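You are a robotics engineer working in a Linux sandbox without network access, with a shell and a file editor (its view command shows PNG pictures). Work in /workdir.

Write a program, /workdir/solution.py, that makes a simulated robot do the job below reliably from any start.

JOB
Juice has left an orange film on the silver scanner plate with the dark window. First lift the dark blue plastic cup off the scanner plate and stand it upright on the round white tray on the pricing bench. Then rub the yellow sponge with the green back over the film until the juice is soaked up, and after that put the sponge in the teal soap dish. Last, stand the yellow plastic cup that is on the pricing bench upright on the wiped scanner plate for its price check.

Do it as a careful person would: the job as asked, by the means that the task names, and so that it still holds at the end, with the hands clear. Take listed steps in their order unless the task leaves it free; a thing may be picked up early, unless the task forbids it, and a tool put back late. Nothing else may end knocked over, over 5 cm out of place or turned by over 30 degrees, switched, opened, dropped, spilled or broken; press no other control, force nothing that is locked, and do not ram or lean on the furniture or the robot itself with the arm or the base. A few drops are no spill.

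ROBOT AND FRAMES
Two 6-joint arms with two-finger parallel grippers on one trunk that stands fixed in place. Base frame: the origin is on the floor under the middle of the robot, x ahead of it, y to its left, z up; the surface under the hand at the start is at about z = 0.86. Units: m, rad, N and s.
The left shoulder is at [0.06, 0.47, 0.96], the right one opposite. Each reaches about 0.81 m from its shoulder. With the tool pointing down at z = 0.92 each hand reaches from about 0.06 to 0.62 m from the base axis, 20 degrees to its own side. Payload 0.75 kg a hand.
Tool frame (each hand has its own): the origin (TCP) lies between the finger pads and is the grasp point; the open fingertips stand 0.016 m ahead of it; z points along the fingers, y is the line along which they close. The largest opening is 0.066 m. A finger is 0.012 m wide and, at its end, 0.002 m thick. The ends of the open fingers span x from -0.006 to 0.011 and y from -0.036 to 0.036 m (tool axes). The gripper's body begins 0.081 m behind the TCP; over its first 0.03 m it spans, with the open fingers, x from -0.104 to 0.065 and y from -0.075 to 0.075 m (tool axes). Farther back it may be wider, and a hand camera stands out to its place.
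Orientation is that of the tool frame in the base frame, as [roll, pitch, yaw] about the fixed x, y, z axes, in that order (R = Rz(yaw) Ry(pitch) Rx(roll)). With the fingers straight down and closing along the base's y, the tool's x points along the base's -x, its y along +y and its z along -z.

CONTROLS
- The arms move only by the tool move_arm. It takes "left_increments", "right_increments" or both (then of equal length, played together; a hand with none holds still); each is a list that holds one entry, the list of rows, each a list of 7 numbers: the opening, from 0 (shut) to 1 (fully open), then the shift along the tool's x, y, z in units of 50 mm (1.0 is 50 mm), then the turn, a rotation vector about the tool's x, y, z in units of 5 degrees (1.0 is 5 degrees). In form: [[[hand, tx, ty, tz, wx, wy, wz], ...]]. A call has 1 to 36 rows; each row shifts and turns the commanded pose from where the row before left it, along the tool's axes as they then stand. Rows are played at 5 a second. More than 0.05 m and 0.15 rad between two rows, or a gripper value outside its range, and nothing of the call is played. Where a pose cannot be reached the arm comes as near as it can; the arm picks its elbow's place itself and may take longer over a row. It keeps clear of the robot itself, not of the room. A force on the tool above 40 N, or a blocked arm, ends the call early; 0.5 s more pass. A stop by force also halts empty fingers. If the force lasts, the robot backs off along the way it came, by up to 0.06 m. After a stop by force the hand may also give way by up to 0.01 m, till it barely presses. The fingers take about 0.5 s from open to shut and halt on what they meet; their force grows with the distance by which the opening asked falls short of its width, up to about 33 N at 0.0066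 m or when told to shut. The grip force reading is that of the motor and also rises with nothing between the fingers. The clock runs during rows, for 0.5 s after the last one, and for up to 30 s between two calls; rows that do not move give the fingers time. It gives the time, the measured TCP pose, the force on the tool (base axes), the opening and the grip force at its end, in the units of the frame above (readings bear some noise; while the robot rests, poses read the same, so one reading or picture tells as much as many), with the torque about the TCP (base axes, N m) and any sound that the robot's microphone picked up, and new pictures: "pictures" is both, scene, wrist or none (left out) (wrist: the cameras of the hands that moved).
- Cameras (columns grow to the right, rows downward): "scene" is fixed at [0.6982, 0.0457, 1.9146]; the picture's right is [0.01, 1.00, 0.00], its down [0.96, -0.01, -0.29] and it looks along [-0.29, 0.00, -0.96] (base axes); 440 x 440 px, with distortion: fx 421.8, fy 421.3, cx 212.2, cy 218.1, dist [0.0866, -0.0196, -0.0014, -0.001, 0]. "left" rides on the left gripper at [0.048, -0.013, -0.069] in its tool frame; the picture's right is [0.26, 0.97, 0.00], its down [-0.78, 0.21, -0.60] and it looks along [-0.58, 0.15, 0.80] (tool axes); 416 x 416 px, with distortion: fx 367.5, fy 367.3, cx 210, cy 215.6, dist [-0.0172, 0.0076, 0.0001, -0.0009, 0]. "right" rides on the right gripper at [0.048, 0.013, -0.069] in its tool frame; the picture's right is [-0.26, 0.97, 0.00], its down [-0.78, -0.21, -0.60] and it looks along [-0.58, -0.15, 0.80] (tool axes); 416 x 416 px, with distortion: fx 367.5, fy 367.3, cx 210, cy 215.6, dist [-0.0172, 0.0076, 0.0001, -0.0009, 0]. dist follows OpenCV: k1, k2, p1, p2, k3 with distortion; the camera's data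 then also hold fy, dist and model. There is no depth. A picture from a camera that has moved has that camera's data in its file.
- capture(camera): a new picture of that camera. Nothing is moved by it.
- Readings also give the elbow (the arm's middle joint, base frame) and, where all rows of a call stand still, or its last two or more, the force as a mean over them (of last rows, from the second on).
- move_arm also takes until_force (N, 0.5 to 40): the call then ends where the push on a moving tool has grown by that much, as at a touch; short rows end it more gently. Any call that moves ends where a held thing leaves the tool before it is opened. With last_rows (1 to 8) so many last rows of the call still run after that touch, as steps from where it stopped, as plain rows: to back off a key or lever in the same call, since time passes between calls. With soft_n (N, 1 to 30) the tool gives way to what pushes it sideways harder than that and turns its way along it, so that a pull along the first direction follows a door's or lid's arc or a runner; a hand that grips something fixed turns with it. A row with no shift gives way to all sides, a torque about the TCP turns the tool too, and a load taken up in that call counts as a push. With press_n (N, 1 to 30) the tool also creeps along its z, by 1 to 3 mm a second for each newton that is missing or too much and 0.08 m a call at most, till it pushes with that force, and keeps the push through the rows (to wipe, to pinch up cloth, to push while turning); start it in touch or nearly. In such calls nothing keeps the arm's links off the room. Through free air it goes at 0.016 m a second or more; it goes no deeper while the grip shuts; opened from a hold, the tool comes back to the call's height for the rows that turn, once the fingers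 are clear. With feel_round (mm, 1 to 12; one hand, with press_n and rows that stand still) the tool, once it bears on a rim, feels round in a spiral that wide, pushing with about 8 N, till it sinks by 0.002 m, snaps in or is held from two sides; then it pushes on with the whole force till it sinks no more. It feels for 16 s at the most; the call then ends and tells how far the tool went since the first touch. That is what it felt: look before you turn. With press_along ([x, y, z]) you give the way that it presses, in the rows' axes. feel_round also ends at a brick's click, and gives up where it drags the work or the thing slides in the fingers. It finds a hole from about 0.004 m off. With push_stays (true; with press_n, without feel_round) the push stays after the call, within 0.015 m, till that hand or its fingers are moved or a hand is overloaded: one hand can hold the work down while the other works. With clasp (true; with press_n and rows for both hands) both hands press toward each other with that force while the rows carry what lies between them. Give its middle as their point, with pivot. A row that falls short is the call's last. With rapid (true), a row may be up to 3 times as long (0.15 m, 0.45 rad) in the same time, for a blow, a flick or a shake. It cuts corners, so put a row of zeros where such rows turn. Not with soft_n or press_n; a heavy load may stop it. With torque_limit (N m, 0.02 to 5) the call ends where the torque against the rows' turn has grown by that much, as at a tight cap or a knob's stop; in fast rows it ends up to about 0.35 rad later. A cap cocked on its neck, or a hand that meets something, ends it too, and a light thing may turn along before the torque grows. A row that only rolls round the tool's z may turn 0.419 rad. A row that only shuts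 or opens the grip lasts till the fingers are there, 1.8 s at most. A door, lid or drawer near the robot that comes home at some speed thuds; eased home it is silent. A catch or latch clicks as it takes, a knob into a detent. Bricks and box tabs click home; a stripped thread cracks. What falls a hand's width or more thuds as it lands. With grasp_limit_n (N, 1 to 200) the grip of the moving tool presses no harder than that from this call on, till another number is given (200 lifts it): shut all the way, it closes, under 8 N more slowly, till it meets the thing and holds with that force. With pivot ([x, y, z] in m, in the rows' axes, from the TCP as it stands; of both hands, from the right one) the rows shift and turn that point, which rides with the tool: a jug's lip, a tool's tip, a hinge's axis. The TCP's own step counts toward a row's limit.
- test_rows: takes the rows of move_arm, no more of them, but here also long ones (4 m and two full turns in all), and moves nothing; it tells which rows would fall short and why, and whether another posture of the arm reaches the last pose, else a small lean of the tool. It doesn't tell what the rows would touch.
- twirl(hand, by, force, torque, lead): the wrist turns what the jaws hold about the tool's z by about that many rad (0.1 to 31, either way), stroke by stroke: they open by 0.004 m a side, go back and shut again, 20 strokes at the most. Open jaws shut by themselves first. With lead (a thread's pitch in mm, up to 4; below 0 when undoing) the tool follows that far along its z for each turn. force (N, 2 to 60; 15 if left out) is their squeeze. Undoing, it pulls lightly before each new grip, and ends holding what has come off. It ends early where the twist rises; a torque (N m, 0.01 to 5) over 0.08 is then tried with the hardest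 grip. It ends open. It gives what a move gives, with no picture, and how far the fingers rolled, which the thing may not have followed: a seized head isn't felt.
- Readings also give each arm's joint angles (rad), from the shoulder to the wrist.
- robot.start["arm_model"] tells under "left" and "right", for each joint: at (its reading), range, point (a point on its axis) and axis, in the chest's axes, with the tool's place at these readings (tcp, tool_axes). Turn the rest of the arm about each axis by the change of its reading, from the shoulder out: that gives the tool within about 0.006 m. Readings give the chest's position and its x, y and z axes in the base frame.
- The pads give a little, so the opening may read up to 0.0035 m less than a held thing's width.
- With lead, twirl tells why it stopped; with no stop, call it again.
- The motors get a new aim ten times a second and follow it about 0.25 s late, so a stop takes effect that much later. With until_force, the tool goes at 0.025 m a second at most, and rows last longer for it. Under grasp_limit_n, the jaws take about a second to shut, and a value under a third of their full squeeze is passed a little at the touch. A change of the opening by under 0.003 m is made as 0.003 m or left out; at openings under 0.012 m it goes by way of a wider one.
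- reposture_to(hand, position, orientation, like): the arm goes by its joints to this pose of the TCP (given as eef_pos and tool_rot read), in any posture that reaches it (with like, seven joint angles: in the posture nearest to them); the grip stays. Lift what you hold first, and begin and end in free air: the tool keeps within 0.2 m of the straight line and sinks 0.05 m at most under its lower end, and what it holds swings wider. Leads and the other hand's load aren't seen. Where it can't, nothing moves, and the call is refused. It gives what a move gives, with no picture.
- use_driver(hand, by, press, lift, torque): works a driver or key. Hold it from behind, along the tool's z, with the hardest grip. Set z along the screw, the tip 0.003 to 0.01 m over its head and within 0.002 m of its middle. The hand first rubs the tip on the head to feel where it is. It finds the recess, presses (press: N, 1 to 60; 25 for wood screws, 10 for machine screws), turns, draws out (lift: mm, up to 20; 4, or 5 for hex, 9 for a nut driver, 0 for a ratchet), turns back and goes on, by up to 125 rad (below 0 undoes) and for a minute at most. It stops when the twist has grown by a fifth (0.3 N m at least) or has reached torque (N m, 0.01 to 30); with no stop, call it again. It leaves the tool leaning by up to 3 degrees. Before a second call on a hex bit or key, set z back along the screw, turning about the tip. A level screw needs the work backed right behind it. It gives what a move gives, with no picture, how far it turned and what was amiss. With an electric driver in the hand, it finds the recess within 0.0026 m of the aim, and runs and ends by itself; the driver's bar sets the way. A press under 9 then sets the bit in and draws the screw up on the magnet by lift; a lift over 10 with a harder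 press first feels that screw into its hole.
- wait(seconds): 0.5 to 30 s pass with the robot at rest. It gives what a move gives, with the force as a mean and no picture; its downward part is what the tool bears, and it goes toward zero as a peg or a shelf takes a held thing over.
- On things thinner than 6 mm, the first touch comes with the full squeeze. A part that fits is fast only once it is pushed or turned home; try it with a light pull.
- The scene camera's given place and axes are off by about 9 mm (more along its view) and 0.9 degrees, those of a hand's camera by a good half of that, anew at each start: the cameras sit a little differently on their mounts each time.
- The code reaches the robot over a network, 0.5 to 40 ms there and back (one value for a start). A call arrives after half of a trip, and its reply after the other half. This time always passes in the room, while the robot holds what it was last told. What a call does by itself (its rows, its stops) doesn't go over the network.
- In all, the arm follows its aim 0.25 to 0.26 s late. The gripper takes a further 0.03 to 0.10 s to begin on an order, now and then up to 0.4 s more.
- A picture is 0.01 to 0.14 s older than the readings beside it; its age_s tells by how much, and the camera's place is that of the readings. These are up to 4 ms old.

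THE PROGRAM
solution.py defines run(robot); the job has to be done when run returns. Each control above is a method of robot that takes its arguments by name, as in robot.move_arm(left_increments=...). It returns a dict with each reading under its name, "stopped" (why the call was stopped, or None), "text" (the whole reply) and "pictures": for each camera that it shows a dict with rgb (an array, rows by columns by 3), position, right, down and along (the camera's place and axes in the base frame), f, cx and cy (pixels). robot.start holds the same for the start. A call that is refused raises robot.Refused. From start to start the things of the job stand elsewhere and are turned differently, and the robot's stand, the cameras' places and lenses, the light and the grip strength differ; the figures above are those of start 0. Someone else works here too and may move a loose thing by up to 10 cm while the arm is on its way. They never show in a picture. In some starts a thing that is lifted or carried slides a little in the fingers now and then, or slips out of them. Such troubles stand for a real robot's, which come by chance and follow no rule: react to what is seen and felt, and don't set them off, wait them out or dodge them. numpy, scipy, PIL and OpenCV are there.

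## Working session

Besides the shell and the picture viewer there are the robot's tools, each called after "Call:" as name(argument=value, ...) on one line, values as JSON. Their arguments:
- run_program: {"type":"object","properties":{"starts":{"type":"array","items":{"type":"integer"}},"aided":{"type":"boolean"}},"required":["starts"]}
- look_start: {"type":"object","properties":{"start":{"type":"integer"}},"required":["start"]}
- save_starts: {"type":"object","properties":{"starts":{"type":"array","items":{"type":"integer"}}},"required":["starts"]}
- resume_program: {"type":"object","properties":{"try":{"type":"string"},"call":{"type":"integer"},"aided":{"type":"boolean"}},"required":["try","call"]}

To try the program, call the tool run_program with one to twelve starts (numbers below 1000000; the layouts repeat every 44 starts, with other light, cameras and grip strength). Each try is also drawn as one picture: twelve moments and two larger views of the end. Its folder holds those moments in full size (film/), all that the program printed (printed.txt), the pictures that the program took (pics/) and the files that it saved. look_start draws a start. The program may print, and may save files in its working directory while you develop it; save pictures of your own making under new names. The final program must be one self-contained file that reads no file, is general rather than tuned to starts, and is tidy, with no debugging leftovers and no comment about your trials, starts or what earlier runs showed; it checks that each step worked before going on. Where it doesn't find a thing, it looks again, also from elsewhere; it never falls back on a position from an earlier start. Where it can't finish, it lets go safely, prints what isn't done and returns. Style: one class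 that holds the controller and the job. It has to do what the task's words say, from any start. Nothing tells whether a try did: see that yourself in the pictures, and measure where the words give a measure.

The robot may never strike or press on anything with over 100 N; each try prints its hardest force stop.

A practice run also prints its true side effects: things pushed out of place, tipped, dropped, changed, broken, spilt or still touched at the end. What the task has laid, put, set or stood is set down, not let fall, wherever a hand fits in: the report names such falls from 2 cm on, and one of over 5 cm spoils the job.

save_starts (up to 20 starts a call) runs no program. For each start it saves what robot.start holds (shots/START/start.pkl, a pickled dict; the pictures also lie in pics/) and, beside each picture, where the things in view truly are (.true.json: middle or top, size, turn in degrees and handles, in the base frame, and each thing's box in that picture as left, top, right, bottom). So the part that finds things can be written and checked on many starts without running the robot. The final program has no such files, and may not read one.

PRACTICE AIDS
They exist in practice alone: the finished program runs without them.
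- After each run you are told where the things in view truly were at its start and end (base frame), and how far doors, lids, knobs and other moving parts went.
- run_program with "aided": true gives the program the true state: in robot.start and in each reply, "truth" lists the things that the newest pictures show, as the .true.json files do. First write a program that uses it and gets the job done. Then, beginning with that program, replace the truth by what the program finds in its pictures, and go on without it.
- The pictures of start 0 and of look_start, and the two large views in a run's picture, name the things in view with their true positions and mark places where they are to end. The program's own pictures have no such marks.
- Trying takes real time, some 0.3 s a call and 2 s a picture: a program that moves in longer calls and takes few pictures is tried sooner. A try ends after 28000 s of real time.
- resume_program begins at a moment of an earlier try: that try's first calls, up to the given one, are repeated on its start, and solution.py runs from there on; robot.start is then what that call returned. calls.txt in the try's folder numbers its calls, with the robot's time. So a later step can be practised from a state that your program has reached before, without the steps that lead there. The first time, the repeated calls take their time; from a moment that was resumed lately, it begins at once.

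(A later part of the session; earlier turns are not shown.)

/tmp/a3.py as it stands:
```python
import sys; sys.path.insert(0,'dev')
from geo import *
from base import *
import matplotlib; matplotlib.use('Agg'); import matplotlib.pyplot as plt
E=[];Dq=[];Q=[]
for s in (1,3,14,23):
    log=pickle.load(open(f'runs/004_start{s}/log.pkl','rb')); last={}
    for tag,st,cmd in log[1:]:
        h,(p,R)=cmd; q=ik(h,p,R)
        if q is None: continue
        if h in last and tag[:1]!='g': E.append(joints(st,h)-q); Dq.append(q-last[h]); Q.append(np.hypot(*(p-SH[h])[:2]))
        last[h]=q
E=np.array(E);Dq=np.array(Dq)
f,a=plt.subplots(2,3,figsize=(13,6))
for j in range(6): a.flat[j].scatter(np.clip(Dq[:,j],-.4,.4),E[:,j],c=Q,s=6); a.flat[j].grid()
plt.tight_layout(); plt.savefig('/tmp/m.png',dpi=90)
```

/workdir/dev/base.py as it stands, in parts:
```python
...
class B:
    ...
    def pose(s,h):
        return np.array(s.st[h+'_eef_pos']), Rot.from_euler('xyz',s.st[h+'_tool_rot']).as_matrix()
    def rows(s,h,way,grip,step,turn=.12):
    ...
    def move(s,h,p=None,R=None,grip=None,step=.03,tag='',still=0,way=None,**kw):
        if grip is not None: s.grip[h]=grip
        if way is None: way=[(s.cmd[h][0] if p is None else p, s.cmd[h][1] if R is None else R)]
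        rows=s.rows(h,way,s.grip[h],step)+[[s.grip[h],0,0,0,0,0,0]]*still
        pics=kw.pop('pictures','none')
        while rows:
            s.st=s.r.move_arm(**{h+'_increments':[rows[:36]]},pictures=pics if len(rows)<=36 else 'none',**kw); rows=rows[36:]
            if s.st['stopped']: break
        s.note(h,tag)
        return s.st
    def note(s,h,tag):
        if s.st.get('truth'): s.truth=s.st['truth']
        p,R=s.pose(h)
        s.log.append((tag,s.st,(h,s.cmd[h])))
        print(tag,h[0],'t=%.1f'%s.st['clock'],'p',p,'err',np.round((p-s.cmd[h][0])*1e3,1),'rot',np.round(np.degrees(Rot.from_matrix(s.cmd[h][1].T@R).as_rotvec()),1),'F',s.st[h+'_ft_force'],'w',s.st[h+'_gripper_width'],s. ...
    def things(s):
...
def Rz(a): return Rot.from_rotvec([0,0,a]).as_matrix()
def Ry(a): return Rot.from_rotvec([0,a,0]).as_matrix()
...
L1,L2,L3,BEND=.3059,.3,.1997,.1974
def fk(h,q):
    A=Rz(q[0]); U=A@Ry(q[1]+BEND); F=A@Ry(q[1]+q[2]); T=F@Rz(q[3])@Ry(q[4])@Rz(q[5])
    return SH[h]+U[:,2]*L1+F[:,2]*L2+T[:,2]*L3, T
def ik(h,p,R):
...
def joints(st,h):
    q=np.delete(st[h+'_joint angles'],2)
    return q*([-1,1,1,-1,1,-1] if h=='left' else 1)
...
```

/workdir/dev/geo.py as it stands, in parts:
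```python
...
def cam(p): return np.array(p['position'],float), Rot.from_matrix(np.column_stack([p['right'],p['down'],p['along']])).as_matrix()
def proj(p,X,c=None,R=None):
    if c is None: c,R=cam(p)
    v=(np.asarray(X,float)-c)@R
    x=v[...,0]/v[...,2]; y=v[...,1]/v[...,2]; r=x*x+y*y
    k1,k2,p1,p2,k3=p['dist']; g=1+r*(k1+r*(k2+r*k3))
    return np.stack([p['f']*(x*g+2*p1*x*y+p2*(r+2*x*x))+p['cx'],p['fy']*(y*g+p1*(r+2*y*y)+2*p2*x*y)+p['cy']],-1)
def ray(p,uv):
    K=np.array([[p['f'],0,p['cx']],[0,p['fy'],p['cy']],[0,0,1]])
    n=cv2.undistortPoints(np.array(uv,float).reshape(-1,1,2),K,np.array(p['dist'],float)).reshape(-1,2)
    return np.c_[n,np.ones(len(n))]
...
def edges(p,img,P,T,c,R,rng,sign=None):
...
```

View /tmp/m.png

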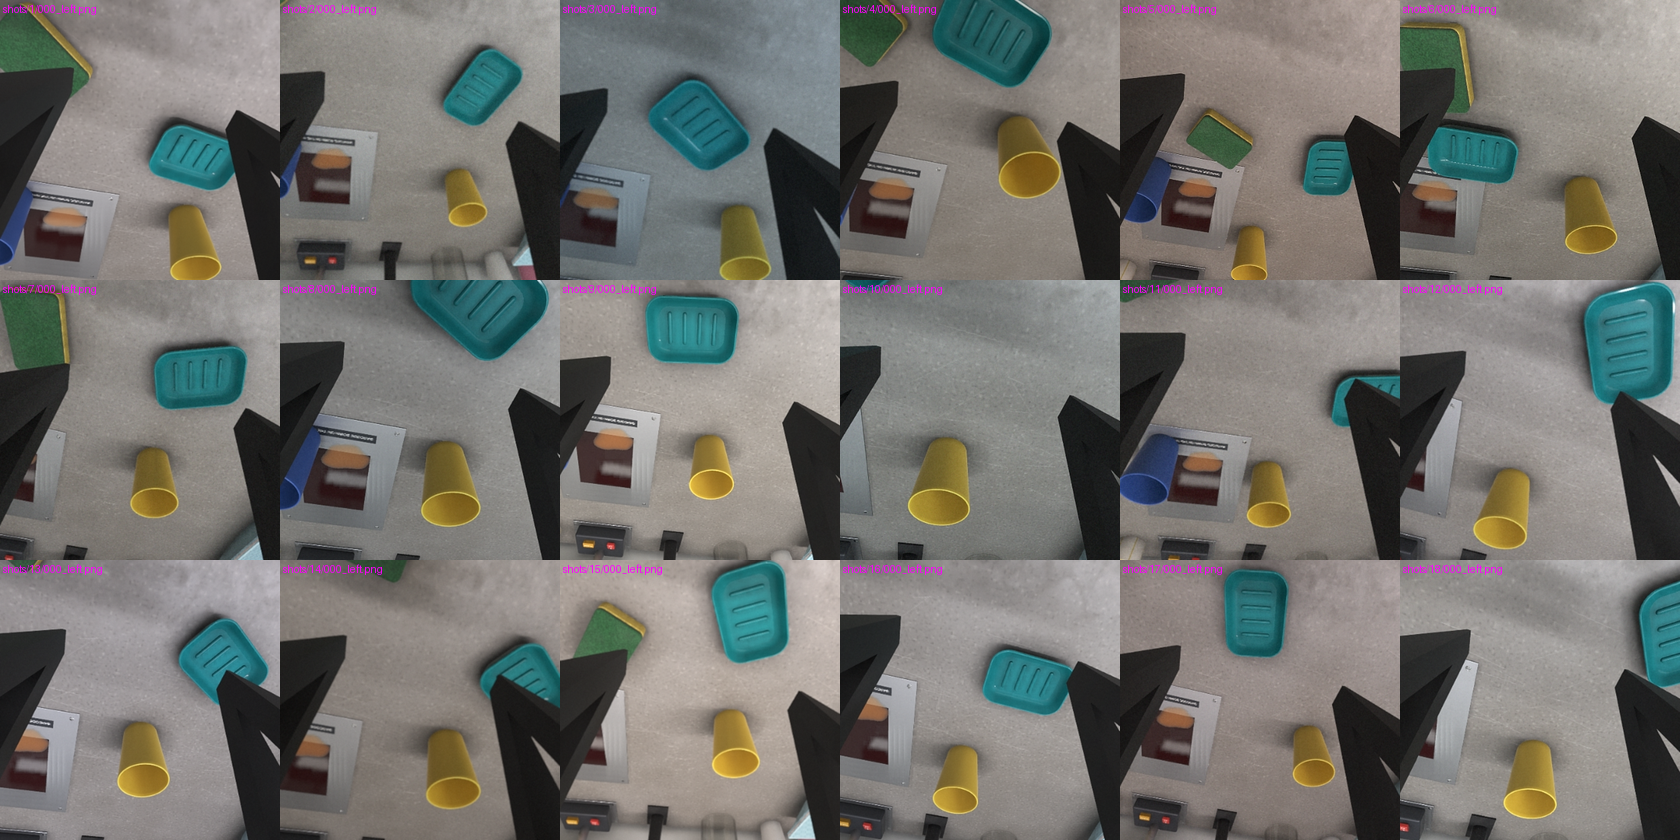

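```bash
cd /workdir; rm -f /tmp/m.png; sed -i '/matplotlib/d;/plt\./d;/a.flat/d' /tmp/a3.py; cat >> /tmp/a3.py <<'E'
Q=np.array(Q)
for j in range(6):
    print(j,[ (sg,nm,int(m.sum()),np.round(np.percentile(E[m,j],[10,50,90])*1e3).tolist()) for sg in(1,-1) for nm,mm in(('near',Q<.45),('far',Q>=.45)) for m in [(Dq[:,j]*sg>.05)&mm] if m.sum()])
E
python3 /tmp/a3.py
cat > /tmp/a5.py <<'E'
import sys; sys.path.insert(0,'dev')
from geo import *
from base import *
out=pickle.load(open('/tmp/cal.pkl','rb'))
for (s,h),L in out.items():
    L=[l for l in L if l[8]>.75 and l[7]>90]
    def res(x,raw=False):
        r=[]
        for q,tp,TR,c0,R0,c,R,n,fr,J in L:
            p0,T0=fk(h,q); p1,T1=fk(h,q+x[:6])
            cc=p1+T1@(T0.T@(c0-p0)+x[6:9]); RR=T1@Rot.from_rotvec(x[9:12]).as_matrix()@T0.T@R0
            e=np.r_[cc-c,Rot.from_matrix(RR@R.T).as_rotvec()]
            W=np.linalg.cholesky(np.linalg.inv(np.linalg.inv(J.T@J)*1.0+np.diag([.0005]*3+[.001]*3)**2)).T
            r.append(e*([1e3]*3+[57.3]*3) if raw else W@e)
        if raw: return np.array(r)
        return np.r_[np.ravel(r),x[:6]/.04,x[6:9]/.005,x[9:]/.01]
    r=least_squares(res,np.zeros(12),loss='soft_l1'); x=r.x
    print(s,h,len(L),'dq deg',np.round(np.degrees(x[:6]),1),'mount',np.round(x[6:9]*1e3,1),np.round(np.degrees(x[9:]),1),'rms',np.round(np.sqrt((res(x,1)**2).mean(0)),1))
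    m=np.array([l[2].T@(l[3]-l[1]) for l in L])*1e3; print('     nominal mount',m.mean(0).round(1),m.std(0).round(2))
    if h=='left' and s in(1,14): print(np.c_[res(x,1),[l[0][3:] for l in L]].round(1))
E
python3 /tmp/a5.py
```

```text
0 [(1, 'near', 30, [-5.0, 2.0, 16.0]), (1, 'far', 34, [-4.0, -0.0, 5.0]), (-1, 'near', 24, [-12.0, 3.0, 9.0]), (-1, 'far', 28, [1.0, 4.0, 8.0])]
1 [(1, 'near', 15, [-13.0, -9.0, -7.0]), (1, 'far', 40, [-10.0, -4.0, 3.0]), (-1, 'near', 40, [14.0, 21.0, 27.0]), (-1, 'far', 29, [27.0, 35.0, 42.0])]
2 [(1, 'near', 46, [-12.0, -5.0, 0.0]), (1, 'far', 33, [-17.0, -10.0, -3.0]), (-1, 'near', 14, [7.0, 11.0, 17.0]), (-1, 'far', 40, [-4.0, 7.0, 14.0])]
3 [(1, 'near', 15, [-23.0, -9.0, 6.0]), (1, 'far', 29, [-20.0, -6.0, -0.0]), (-1, 'near', 15, [-14.0, -7.0, 3.0]), (-1, 'far', 32, [-15.0, -4.0, 4.0])]
4 [(1, 'near', 27, [-9.0, -6.0, -1.0]), (1, 'far', 29, [-5.0, -1.0, 6.0]), (-1, 'near', 36, [-0.0, 7.0, 10.0]), (-1, 'far', 37, [5.0, 9.0, 12.0])]
5 [(1, 'near', 25, [-7.0, 3.0, 20.0]), (1, 'far', 36, [-7.0, -2.0, 5.0]), (-1, 'near', 26, [-12.0, 6.0, 15.0]), (-1, 'far', 31, [1.0, 6.0, 14.0])]
1 left 12 dq deg [ 1.1 -0.1 -0.  -2.   1.1  1.8] mount [-3.8 -2.2 -5.2] [ 0.2 -0.4  0.1] rms [1.5 1.4 3.1 0.3 0.2 0.1]
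     nominal mount [ 48.5 -12.4 -69.1] [0.19 0.3  0.15]
[[-2.8 -1.8  5.9  0.3  0.3  0.3  0.2  1.1 -0. ]
 [ 0.   0.4 -1.  -0.1 -0.1  0.  -0.2  1.6  0.4]
 [-0.9  0.   2.   0.2 -0.1  0.  -0.5  1.9  1. ]
 [-3.6 -0.4  6.8  0.6  0.1  0.1 -0.1  1.   0.8]
 [-1.4 -1.7 -0.6  0.2 -0.2  0.  -0.1  1.6  1.4]
 [ 0.8  0.4  1.4  0.1 -0.  -0.1 -0.3  1.3  0.6]
 [ 0.3  1.1 -1.  -0.2 -0.1 -0.   0.1  1.2 -0.4]
 [-0.6  3.5 -1.8 -0.4 -0.1 -0.1  0.1  1.5 -0.7]
 [-1.1 -0.2 -3.5 -0.2 -0.3  0.  -0.2  1.8  0.2]
 [-0.3 -0.4 -1.1 -0.  -0.   0.1 -0.1  1.6  0.5]
 [-1.1  0.6 -3.3 -0.3 -0.2  0.1  0.   1.9 -0.2]
 [-0.1  1.2 -0.5 -0.2 -0.1 -0.   0.1  1.1 -0.5]]
1 right 5 dq deg [-0.3  0.5 -1.2 -0.6  0.9  0.4] mount [ 4.3  2.4 -4. ] [-0.4 -0.3  0. ] rms [1.7 1.3 7.2 0.8 0.2 0.1]
     nominal mount [ 47.1  12.8 -69.3] [0.11 0.27 0.09]
3 left 12 dq deg [ 0.5 -0.  -0.1 -1.5 -0.3  1.3] mount [ 5.9  2.5 -2.4] [-0.3  0.3  0. ] rms [1.8 1.4 3.2 0.3 0.2 0.2]
     nominal mount [ 48.9 -12.5 -68.9] [0.32 0.59 0.21]
3 right 6 dq deg [-1.1 -0.6  0.5  2.   0.7 -2. ] mount [ 1.5  0.  -0.9] [-0.9 -0.6 -0.1] rms [0.6 0.8 1.  0.1 0.1 0.1]
     nominal mount [ 46.8  12.8 -69.1] [0.06 0.29 0.09]
14 left 12 dq deg [-0.3  0.  -0.2  1.2  0.6 -1. ] mount [  2.8  -0.8 -11.8] [ 0.1  0.2 -0.1] rms [1.  1.  1.7 0.2 0.1 0.1]
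     nominal mount [ 47.4 -12.7 -68.5] [0.22 0.26 0.14]
[[ 0.3 -0.8  0.6  0.   0.1  0.1 -0.1  0.9  0.1]
 [ 0.6  2.4 -3.2 -0.5 -0.1 -0.1 -0.1  1.4 -0.3]
 [-1.   1.8  0.3 -0.1 -0.  -0.2  0.3  1.4 -1.1]
 [ 0.5  1.3 -1.2 -0.2 -0.1  0.  -0.2  1.4 -0.2]
 [-1.5  0.2  1.8  0.1 -0.1  0.1 -0.5  1.7  1.5]
 [-0.2  0.2 -1.3 -0.1 -0.1  0.   0.1  1.3  0. ]
 [ 0.7 -0.6  0.4  0.1  0.1 -0.1 -0.3  1.4  1.5]
 [-0.   1.  -0.9 -0.2 -0.1 -0.   0.2  1.4 -0.3]
 [-0.7 -0.1  0.3 -0.   0.   0.   0.3  1.1 -0.8]
 [ 0.2  0.2 -0.3 -0.  -0.   0.  -0.2  1.6  0.5]
 [-2.6  0.2  4.1  0.3  0.1  0.1 -0.5  1.3  0.8]
 [-0.4 -0.1 -0.2  0.  -0.1  0.1 -0.1  1.5  0.4]]
14 right 5 dq deg [-0.2  0.1 -0.2  0.3  0.4  2.2] mount [ 0.1  1.1 -2. ] [-0.5  0.4  0.1] rms [0.4 0.8 1.  0.1 0.1 0. ]
     nominal mount [ 48.5  12.3 -69.6] [0.19 0.25 0.05]
23 left 12 dq deg [ 1.3  0.1 -0.2 -2.5  2.4 -0.9] mount [ 1.2  6.8 -3.1] [ 0.1 -0.1 -0.1] rms [2.4 1.  3.6 0.3 0.2 0.1]
     nominal mount [ 47.2 -12.3 -68.2] [0.25 0.3  0.13]
23 right 6 dq deg [ 0.6  0.4 -0.1 -0.6 -1.9 -1.2] mount [ 0.8  3.1 -1.5] [-0.4 -0.4 -0.1] rms [0.8 1.4 1.7 0.2 0.1 0.1]
     nominal mount [ 48.1  11.8 -69.7] [0.51 0.34 0.19]
```

```bash
cd /workdir; cat > /tmp/a6.py <<'E'
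import sys; sys.path.insert(0,'dev')
from geo import *
from base import *
log=pickle.load(open('runs/003_start0/log.pkl','rb'))
print([l for t,st,c in log if t=='v6' for l in st['text'].split('\n') if not l.startswith(('left_','right_','chest'))])
log=pickle.load(open('runs/004_start1/log.pkl','rb')); prev=None
for t,st,c in log:
    d=[x['centre'] for x in st.get('truth',[]) if x['name']=='soap dish']
    if d and d!=prev: print(t,st['clock'],d,st['left_eef_pos']); prev=d
out=pickle.load(open('/tmp/cal.pkl','rb'))
for s in (1,3,14,23):
  h='left'; log=[l for l in pickle.load(open(f'runs/004_start{s}/log.pkl','rb')) if l[0]=='plate' and l[2][0]==h]
  L=out[s,h]; lag=[joints(st,h)-ik(h,*c[1]) for _,st,c in log]
  for mode in range(3):
    def res(x,raw=False):
        r=[]
        for (q,tp,TR,c0,R0,c,R,n,fr,J),lg in zip(L,lag):
            p0,T0=fk(h,q); dq=x[:6].copy()
            if mode==1: dq+=x[12:]*lg*20
            if mode==2:
                t2=np.sin(q[1]+q[2]); t1=np.sin(q[1]+BEND)*1.6+t2
                dq+=x[12:]*[0,t1,t2,(np.cross(T0[:,2],[0,0,-1])@(Rz(q[0])@Ry(q[1]+q[2]))[:,2]),np.sin(q[1]+q[2]+q[4]),0]
            p1,T1=fk(h,q+dq)
            cc=p1+T1@(T0.T@(c0-p0)+x[6:9]); RR=T1@Rot.from_rotvec(x[9:12]).as_matrix()@T0.T@R0
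            e=np.r_[cc-c,Rot.from_matrix(RR@R.T).as_rotvec()]
            W=np.linalg.cholesky(np.linalg.inv(np.linalg.inv(J.T@J)*.3+np.diag([.0005]*3+[.001]*3)**2)).T
            r.append(e*([1e3]*3+[57.3]*3) if raw else W@e)
        if raw: return np.array(r)
        return np.r_[np.ravel(r),x[:6]/.04,x[6:9]/.005,x[9:12]/.01,x[12:]/.03]
    r=least_squares(res,np.zeros(18),loss='soft_l1'); x=r.x
    print(s,mode,'cost %.0f'%r.cost,np.round(np.degrees(x[:6]),1),np.round(x[6:9]*1e3,1),np.round(x[12:]*(20 if mode==1 else 57.3),2),'rms',np.round(np.sqrt((res(x,1)**2).mean(0)),1))
E
python3 /tmp/a6.py
cat > /tmp/a7.py <<'E'
import sys; sys.path.insert(0,'dev')
from geo import *
pics=[]
def add(key,st,h):
    p=st['pictures'][h]; c,R=cam(p); TR=Rot.from_euler('xyz',st[h+'_tool_rot']).as_matrix()
    pics.append(dict(key=(key,h),p=p,c=TR.T@(c-st[h+'_eef_pos']),R=TR.T@R,w=st[h+'_gripper_width'],s=1 if h=='left' else -1,img=np.minimum(p['rgb'].max(2),110).astype(float)))
for i in range(40):
    st=pickle.load(open(f'shots/{i}/start.pkl','rb'))
    for h in('left','right'): add(i,st,h)
for i in (0,1,3,8,10,11,14,23):
    for t,st,c in pickle.load(open(f'runs/004_start{i}/log.pkl','rb')):
        if t in('g0.7','g0.4','g1'): add(i,st,c[0])
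a=pics[0]
def onY(uv,y):
    d=ray(a['p'],uv)[0]@a['R'].T; return a['c']+d*(y-a['c'][1])/d[1]
V=np.array([onY((30,118),-.042),onY((93,110),-.033),onY((91,147),-.033),onY((30,272),-.033),onY((395,211),.042),onY((338,172),.033),onY((322,200),.033),onY((347,330),.033)])
def model(V,a):
    W=V.copy(); W[:,1]+=np.sign(W[:,1])*(a['w']-.066)/2; W[:,1]*=a['s']
    P=[];T=[]
    for i,n in((0,10),(1,6),(2,12),(4,10),(5,6),(6,12)):
        t=np.linspace(.2,.8,n)[:,None] if n==6 else np.linspace(.1,.8,n)[:,None]; P.append(W[i]*(1-t)+W[i+1]*t); T.append(np.tile(W[i+1]-W[i],(n,1)))
    return np.vstack(P),np.vstack(T)
f=lambda a,x:(a['c']+x[:3],Rot.from_rotvec(x[3:]).as_matrix()@a['R'])
X={}
for a in pics:
    if a['key'] in X: continue
    gm=np.minimum(np.hypot(*np.gradient(gaussian_filter(a['img'],2.5))),8); P,T=model(V,a)
    g=np.arange(-.013,.0131,.001); G=np.stack(np.meshgrid(g,g,g),-1).reshape(-1,1,3)
    u=proj(a['p'],P-G,a['c'],a['R']); sc=map_coordinates(gm,[u[...,1],u[...,0]],order=0).sum(1)
    X[a['key']]=np.r_[G[sc.argmax(),0],0,0,0]
keys=list(X); sig=np.array([.004]*3+[.005]*3)
for it,rng in enumerate((8,6,4,3,3,3)):
    for a in pics: a['e']=edges(a['p'],a['img'],*model(V,a),*f(a,X[a['key']]),rng)
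    def r1(a,V,x):
        q,n,ok=a['e']; return ((proj(a['p'],model(V,a)[0][ok],*f(a,x))-q[ok])*n[ok]).sum(1)
    N=24+6*len(keys); H=np.zeros((N,N)); b=np.zeros(N); allr=[]
    for a in pics:
        k=24+6*keys.index(a['key']); x=X[a['key']]; z=np.r_[V.ravel(),x]; r=r1(a,V,x); allr.append(r)
        J=np.array([(r1(a,(z+d)[:24].reshape(8,3),(z+d)[24:])-r)/1e-6 for d in np.eye(30)*1e-6]).T
        w=1/(1+(r/(rng/5))**2); idx=np.r_[:24,k:k+6]; H[np.ix_(idx,idx)]+=J.T@(J*w[:,None]); b[idx]+=J.T@(r*w)
    for j,k in enumerate(keys): s=slice(24+6*j,30+6*j); H[s,s]+=np.diag(1/sig**2); b[s]+=X[k]/sig**2
    H[:24,:24]+=np.eye(24)/.003**2
    d=-np.linalg.solve(H,b); V=V+d[:24].reshape(8,3)
    for j,k in enumerate(keys): X[k]=X[k]+d[24+6*j:30+6*j]
    print(it,np.median(abs(np.concatenate(allr))),np.sort([np.mean(abs(r)<1) for r in allr])[:6])
print(np.round(V*1e3,1))
for h in('left','right'):
    A=np.array([X[k] for k in keys if k[1]==h]); print(h,A.mean(0)*1e3,A.std(0)*1e3,abs(A).max(0)*1e3)
for s in(1,3,14,23): print(s,np.round(X[s,'left']*1e3,1),np.round(X[s,'right']*1e3,1))
E
python3 /tmp/a7.py
```

```text
['clock: 40.7', 'left hand out of reach, approached as far as the arm can: row 11 (row 11: the arm is stretched; short by 0.025 m and 0.105 rad)', "left joints allow a turn about the tool's z of: [3.84, -2.094]"]
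start 0.0 [[0.41, 0.239, 0.872]] [0.2638, 0.121, 1.0731]
soap dish 77.8 [[0.414, 0.311, 0.872]] [0.4131, 0.248, 0.938]
 79.1 [[0.416, 0.338, 0.872]] [0.416, 0.2858, 1.027]
1 0 cost 35 [ 1.1  0.1 -0.2 -2.1  1.2  1.8] [-3.6 -2.4 -6.1] [0. 0. 0. 0. 0. 0.] rms [1.5 1.3 3.2 0.3 0.1 0.1]
1 1 cost 31 [ 1.   0.1 -0.2 -2.   1.2  1.8] [-3.6 -2.4 -5.7] [0.31 0.04 0.12 0.11 0.29 0.14] rms [1.4 1.2 3.2 0.2 0.2 0.1]
1 2 cost 33 [ 1.1  0.3 -1.2 -2.   1.2  1.8] [-3.4 -2.5 -6.7] [ 0.   -0.09  1.01 -0.32 -0.3   0.  ] rms [1.4 1.2 3.1 0.3 0.2 0.1]
3 0 cost 36 [ 0.5 -0.1 -0.1 -1.5 -0.3  1.3] [ 5.9  2.5 -2.2] [0. 0. 0. 0. 0. 0.] rms [1.8 1.4 3.2 0.3 0.2 0.2]
3 1 cost 35 [ 0.5 -0.  -0.2 -1.5 -0.2  1.3] [ 6.   2.5 -2.3] [-0.03  0.03  0.02  0.01 -0.09  0.04] rms [1.7 1.4 3.1 0.3 0.2 0.2]
3 2 cost 34 [ 0.5  0.   0.2 -1.5 -0.2  1.3] [ 5.9  2.5 -1.8] [ 0.   -0.05 -0.35  0.32 -0.32  0.  ] rms [1.8 1.4 3.2 0.3 0.2 0.2]
14 0 cost 17 [-0.3  0.1 -0.2  1.2  0.7 -1. ] [  2.9  -0.8 -12.1] [0. 0. 0. 0. 0. 0.] rms [1.  1.  1.7 0.2 0.1 0.1]
14 1 cost 16 [-0.3  0.1 -0.3  1.2  0.7 -1. ] [  3.   -0.8 -12. ] [0.12 0.05 0.1  0.09 0.13 0.1 ] rms [0.9 1.  1.7 0.2 0.1 0.1]
14 2 cost 17 [-0.2 -0.  -0.1  1.2  0.6 -1. ] [  2.9  -0.9 -12.1] [-0.    0.04 -0.1  -0.06  0.09  0.  ] rms [1.  1.  1.7 0.2 0.1 0.1]
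23 0 cost 35 [ 1.3  0.1 -0.3 -2.5  2.4 -0.9] [ 1.2  6.9 -3.6] [0. 0. 0. 0. 0. 0.] rms [2.4 1.  3.7 0.3 0.2 0.1]
23 1 cost 33 [ 1.3  0.1 -0.3 -2.6  2.4 -0.9] [ 1.1  6.8 -3.5] [-0.18  0.   -0.03 -0.29 -0.07  0.11] rms [2.4 1.  3.6 0.3 0.2 0.1]
23 2 cost 33 [ 1.3  0.6 -0.4 -2.6  2.4 -0.9] [ 1.6  6.9 -4.2] [-0.   -0.17 -0.   -0.24 -0.29  0.  ] rms [2.2 1.  3.5 0.3 0.2 0.1]
0 1.499999999999988 [0.0357 0.037  0.0536 0.0727 0.0784 0.0893]
1 0.2500000000000036 [0.375  0.375  0.4643 0.4727 0.5893 0.6429]
2 0.24999999999999745 [0.375  0.375  0.5179 0.6071 0.6607 0.6786]
3 0.24999999999999656 [0.375  0.3774 0.4286 0.5    0.5714 0.5893]
4 0.2499999999999964 [0.3571 0.375  0.38   0.5179 0.5357 0.5893]
5 0.2499999999999963 [0.375  0.38   0.3929 0.5    0.5357 0.5357]
[[ 11.7 -39.4   4.3]
 [  9.7 -32.8  16.5]
 [ -0.5 -32.6  15.9]
 [-13.4 -36.2 -18.6]
 [ 12.   41.7   1.3]
 [  9.4  33.6  16.3]
 [ -0.6  33.3  15.6]
 [-13.1  36.8 -18.4]]
left [-0.1397 -0.2051 -0.5455 -0.199   0.099  -0.7843] [4.0701 3.1299 5.245  2.863  1.644  4.5426] [ 8.8491  9.4818 10.9835  6.4397  4.3107  9.469 ]
right [ 0.139  -0.2034  0.5468 -0.3135 -0.0926 -0.3256] [3.9101 3.0434 5.0296 3.1704 1.2977 5.3396] [ 8.0577  7.5473 12.1693 10.1961  4.945  12.7532]
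1 [-1.5 -4.8 -4.8 -0.8 -1.8 -0.7] [ 3.3 -2.9 -3.2 -3.4 -2.2  1.9]
3 [ 5.7  2.2 -0.8 -6.4  2.2 -1.9] [ 1.7  1.2 -1.9 -1.  -4.9 -4.9]
14 [  5.   -0.2 -10.9  -0.    0.6  -5.6] [ 1.8  2.5 -0.7  0.3  0.8 -1.7]
23 [ 4.8  5.1 -3.5 -0.3 -2.6 -4.6] [ -2.2   0.6   0.8 -10.2  -1.2   3.8]
```

```bash
cd /workdir; cat > /tmp/a8.py <<'E'
import sys; sys.path.insert(0,'dev')
from geo import *
t=[]
a=cv2.imread('runs/003_start0/pics/040_left.png'); t.append(cv2.resize(a[85:225,200:340],(416,416),interpolation=cv2.INTER_CUBIC))
for s,want in((14,{'cup':[0,1,3],'sponge':[0,1],'soap dish':[0]}),(3,{'sponge':[1]})):
    log=pickle.load(open(f'runs/004_start{s}/log.pkl','rb'))
    for k,ix in want.items():
        L=[st for tag,st,c in log if tag==k]
        for i in ix: t.append(L[i]['pictures']['left']['rgb'][...,::-1])
cv2.imwrite('/tmp/v1.png',np.vstack([np.hstack(t[:4]),np.hstack(t[4:8])]))
E
python3 /tmp/a8.py
```

```text
(no output)
```

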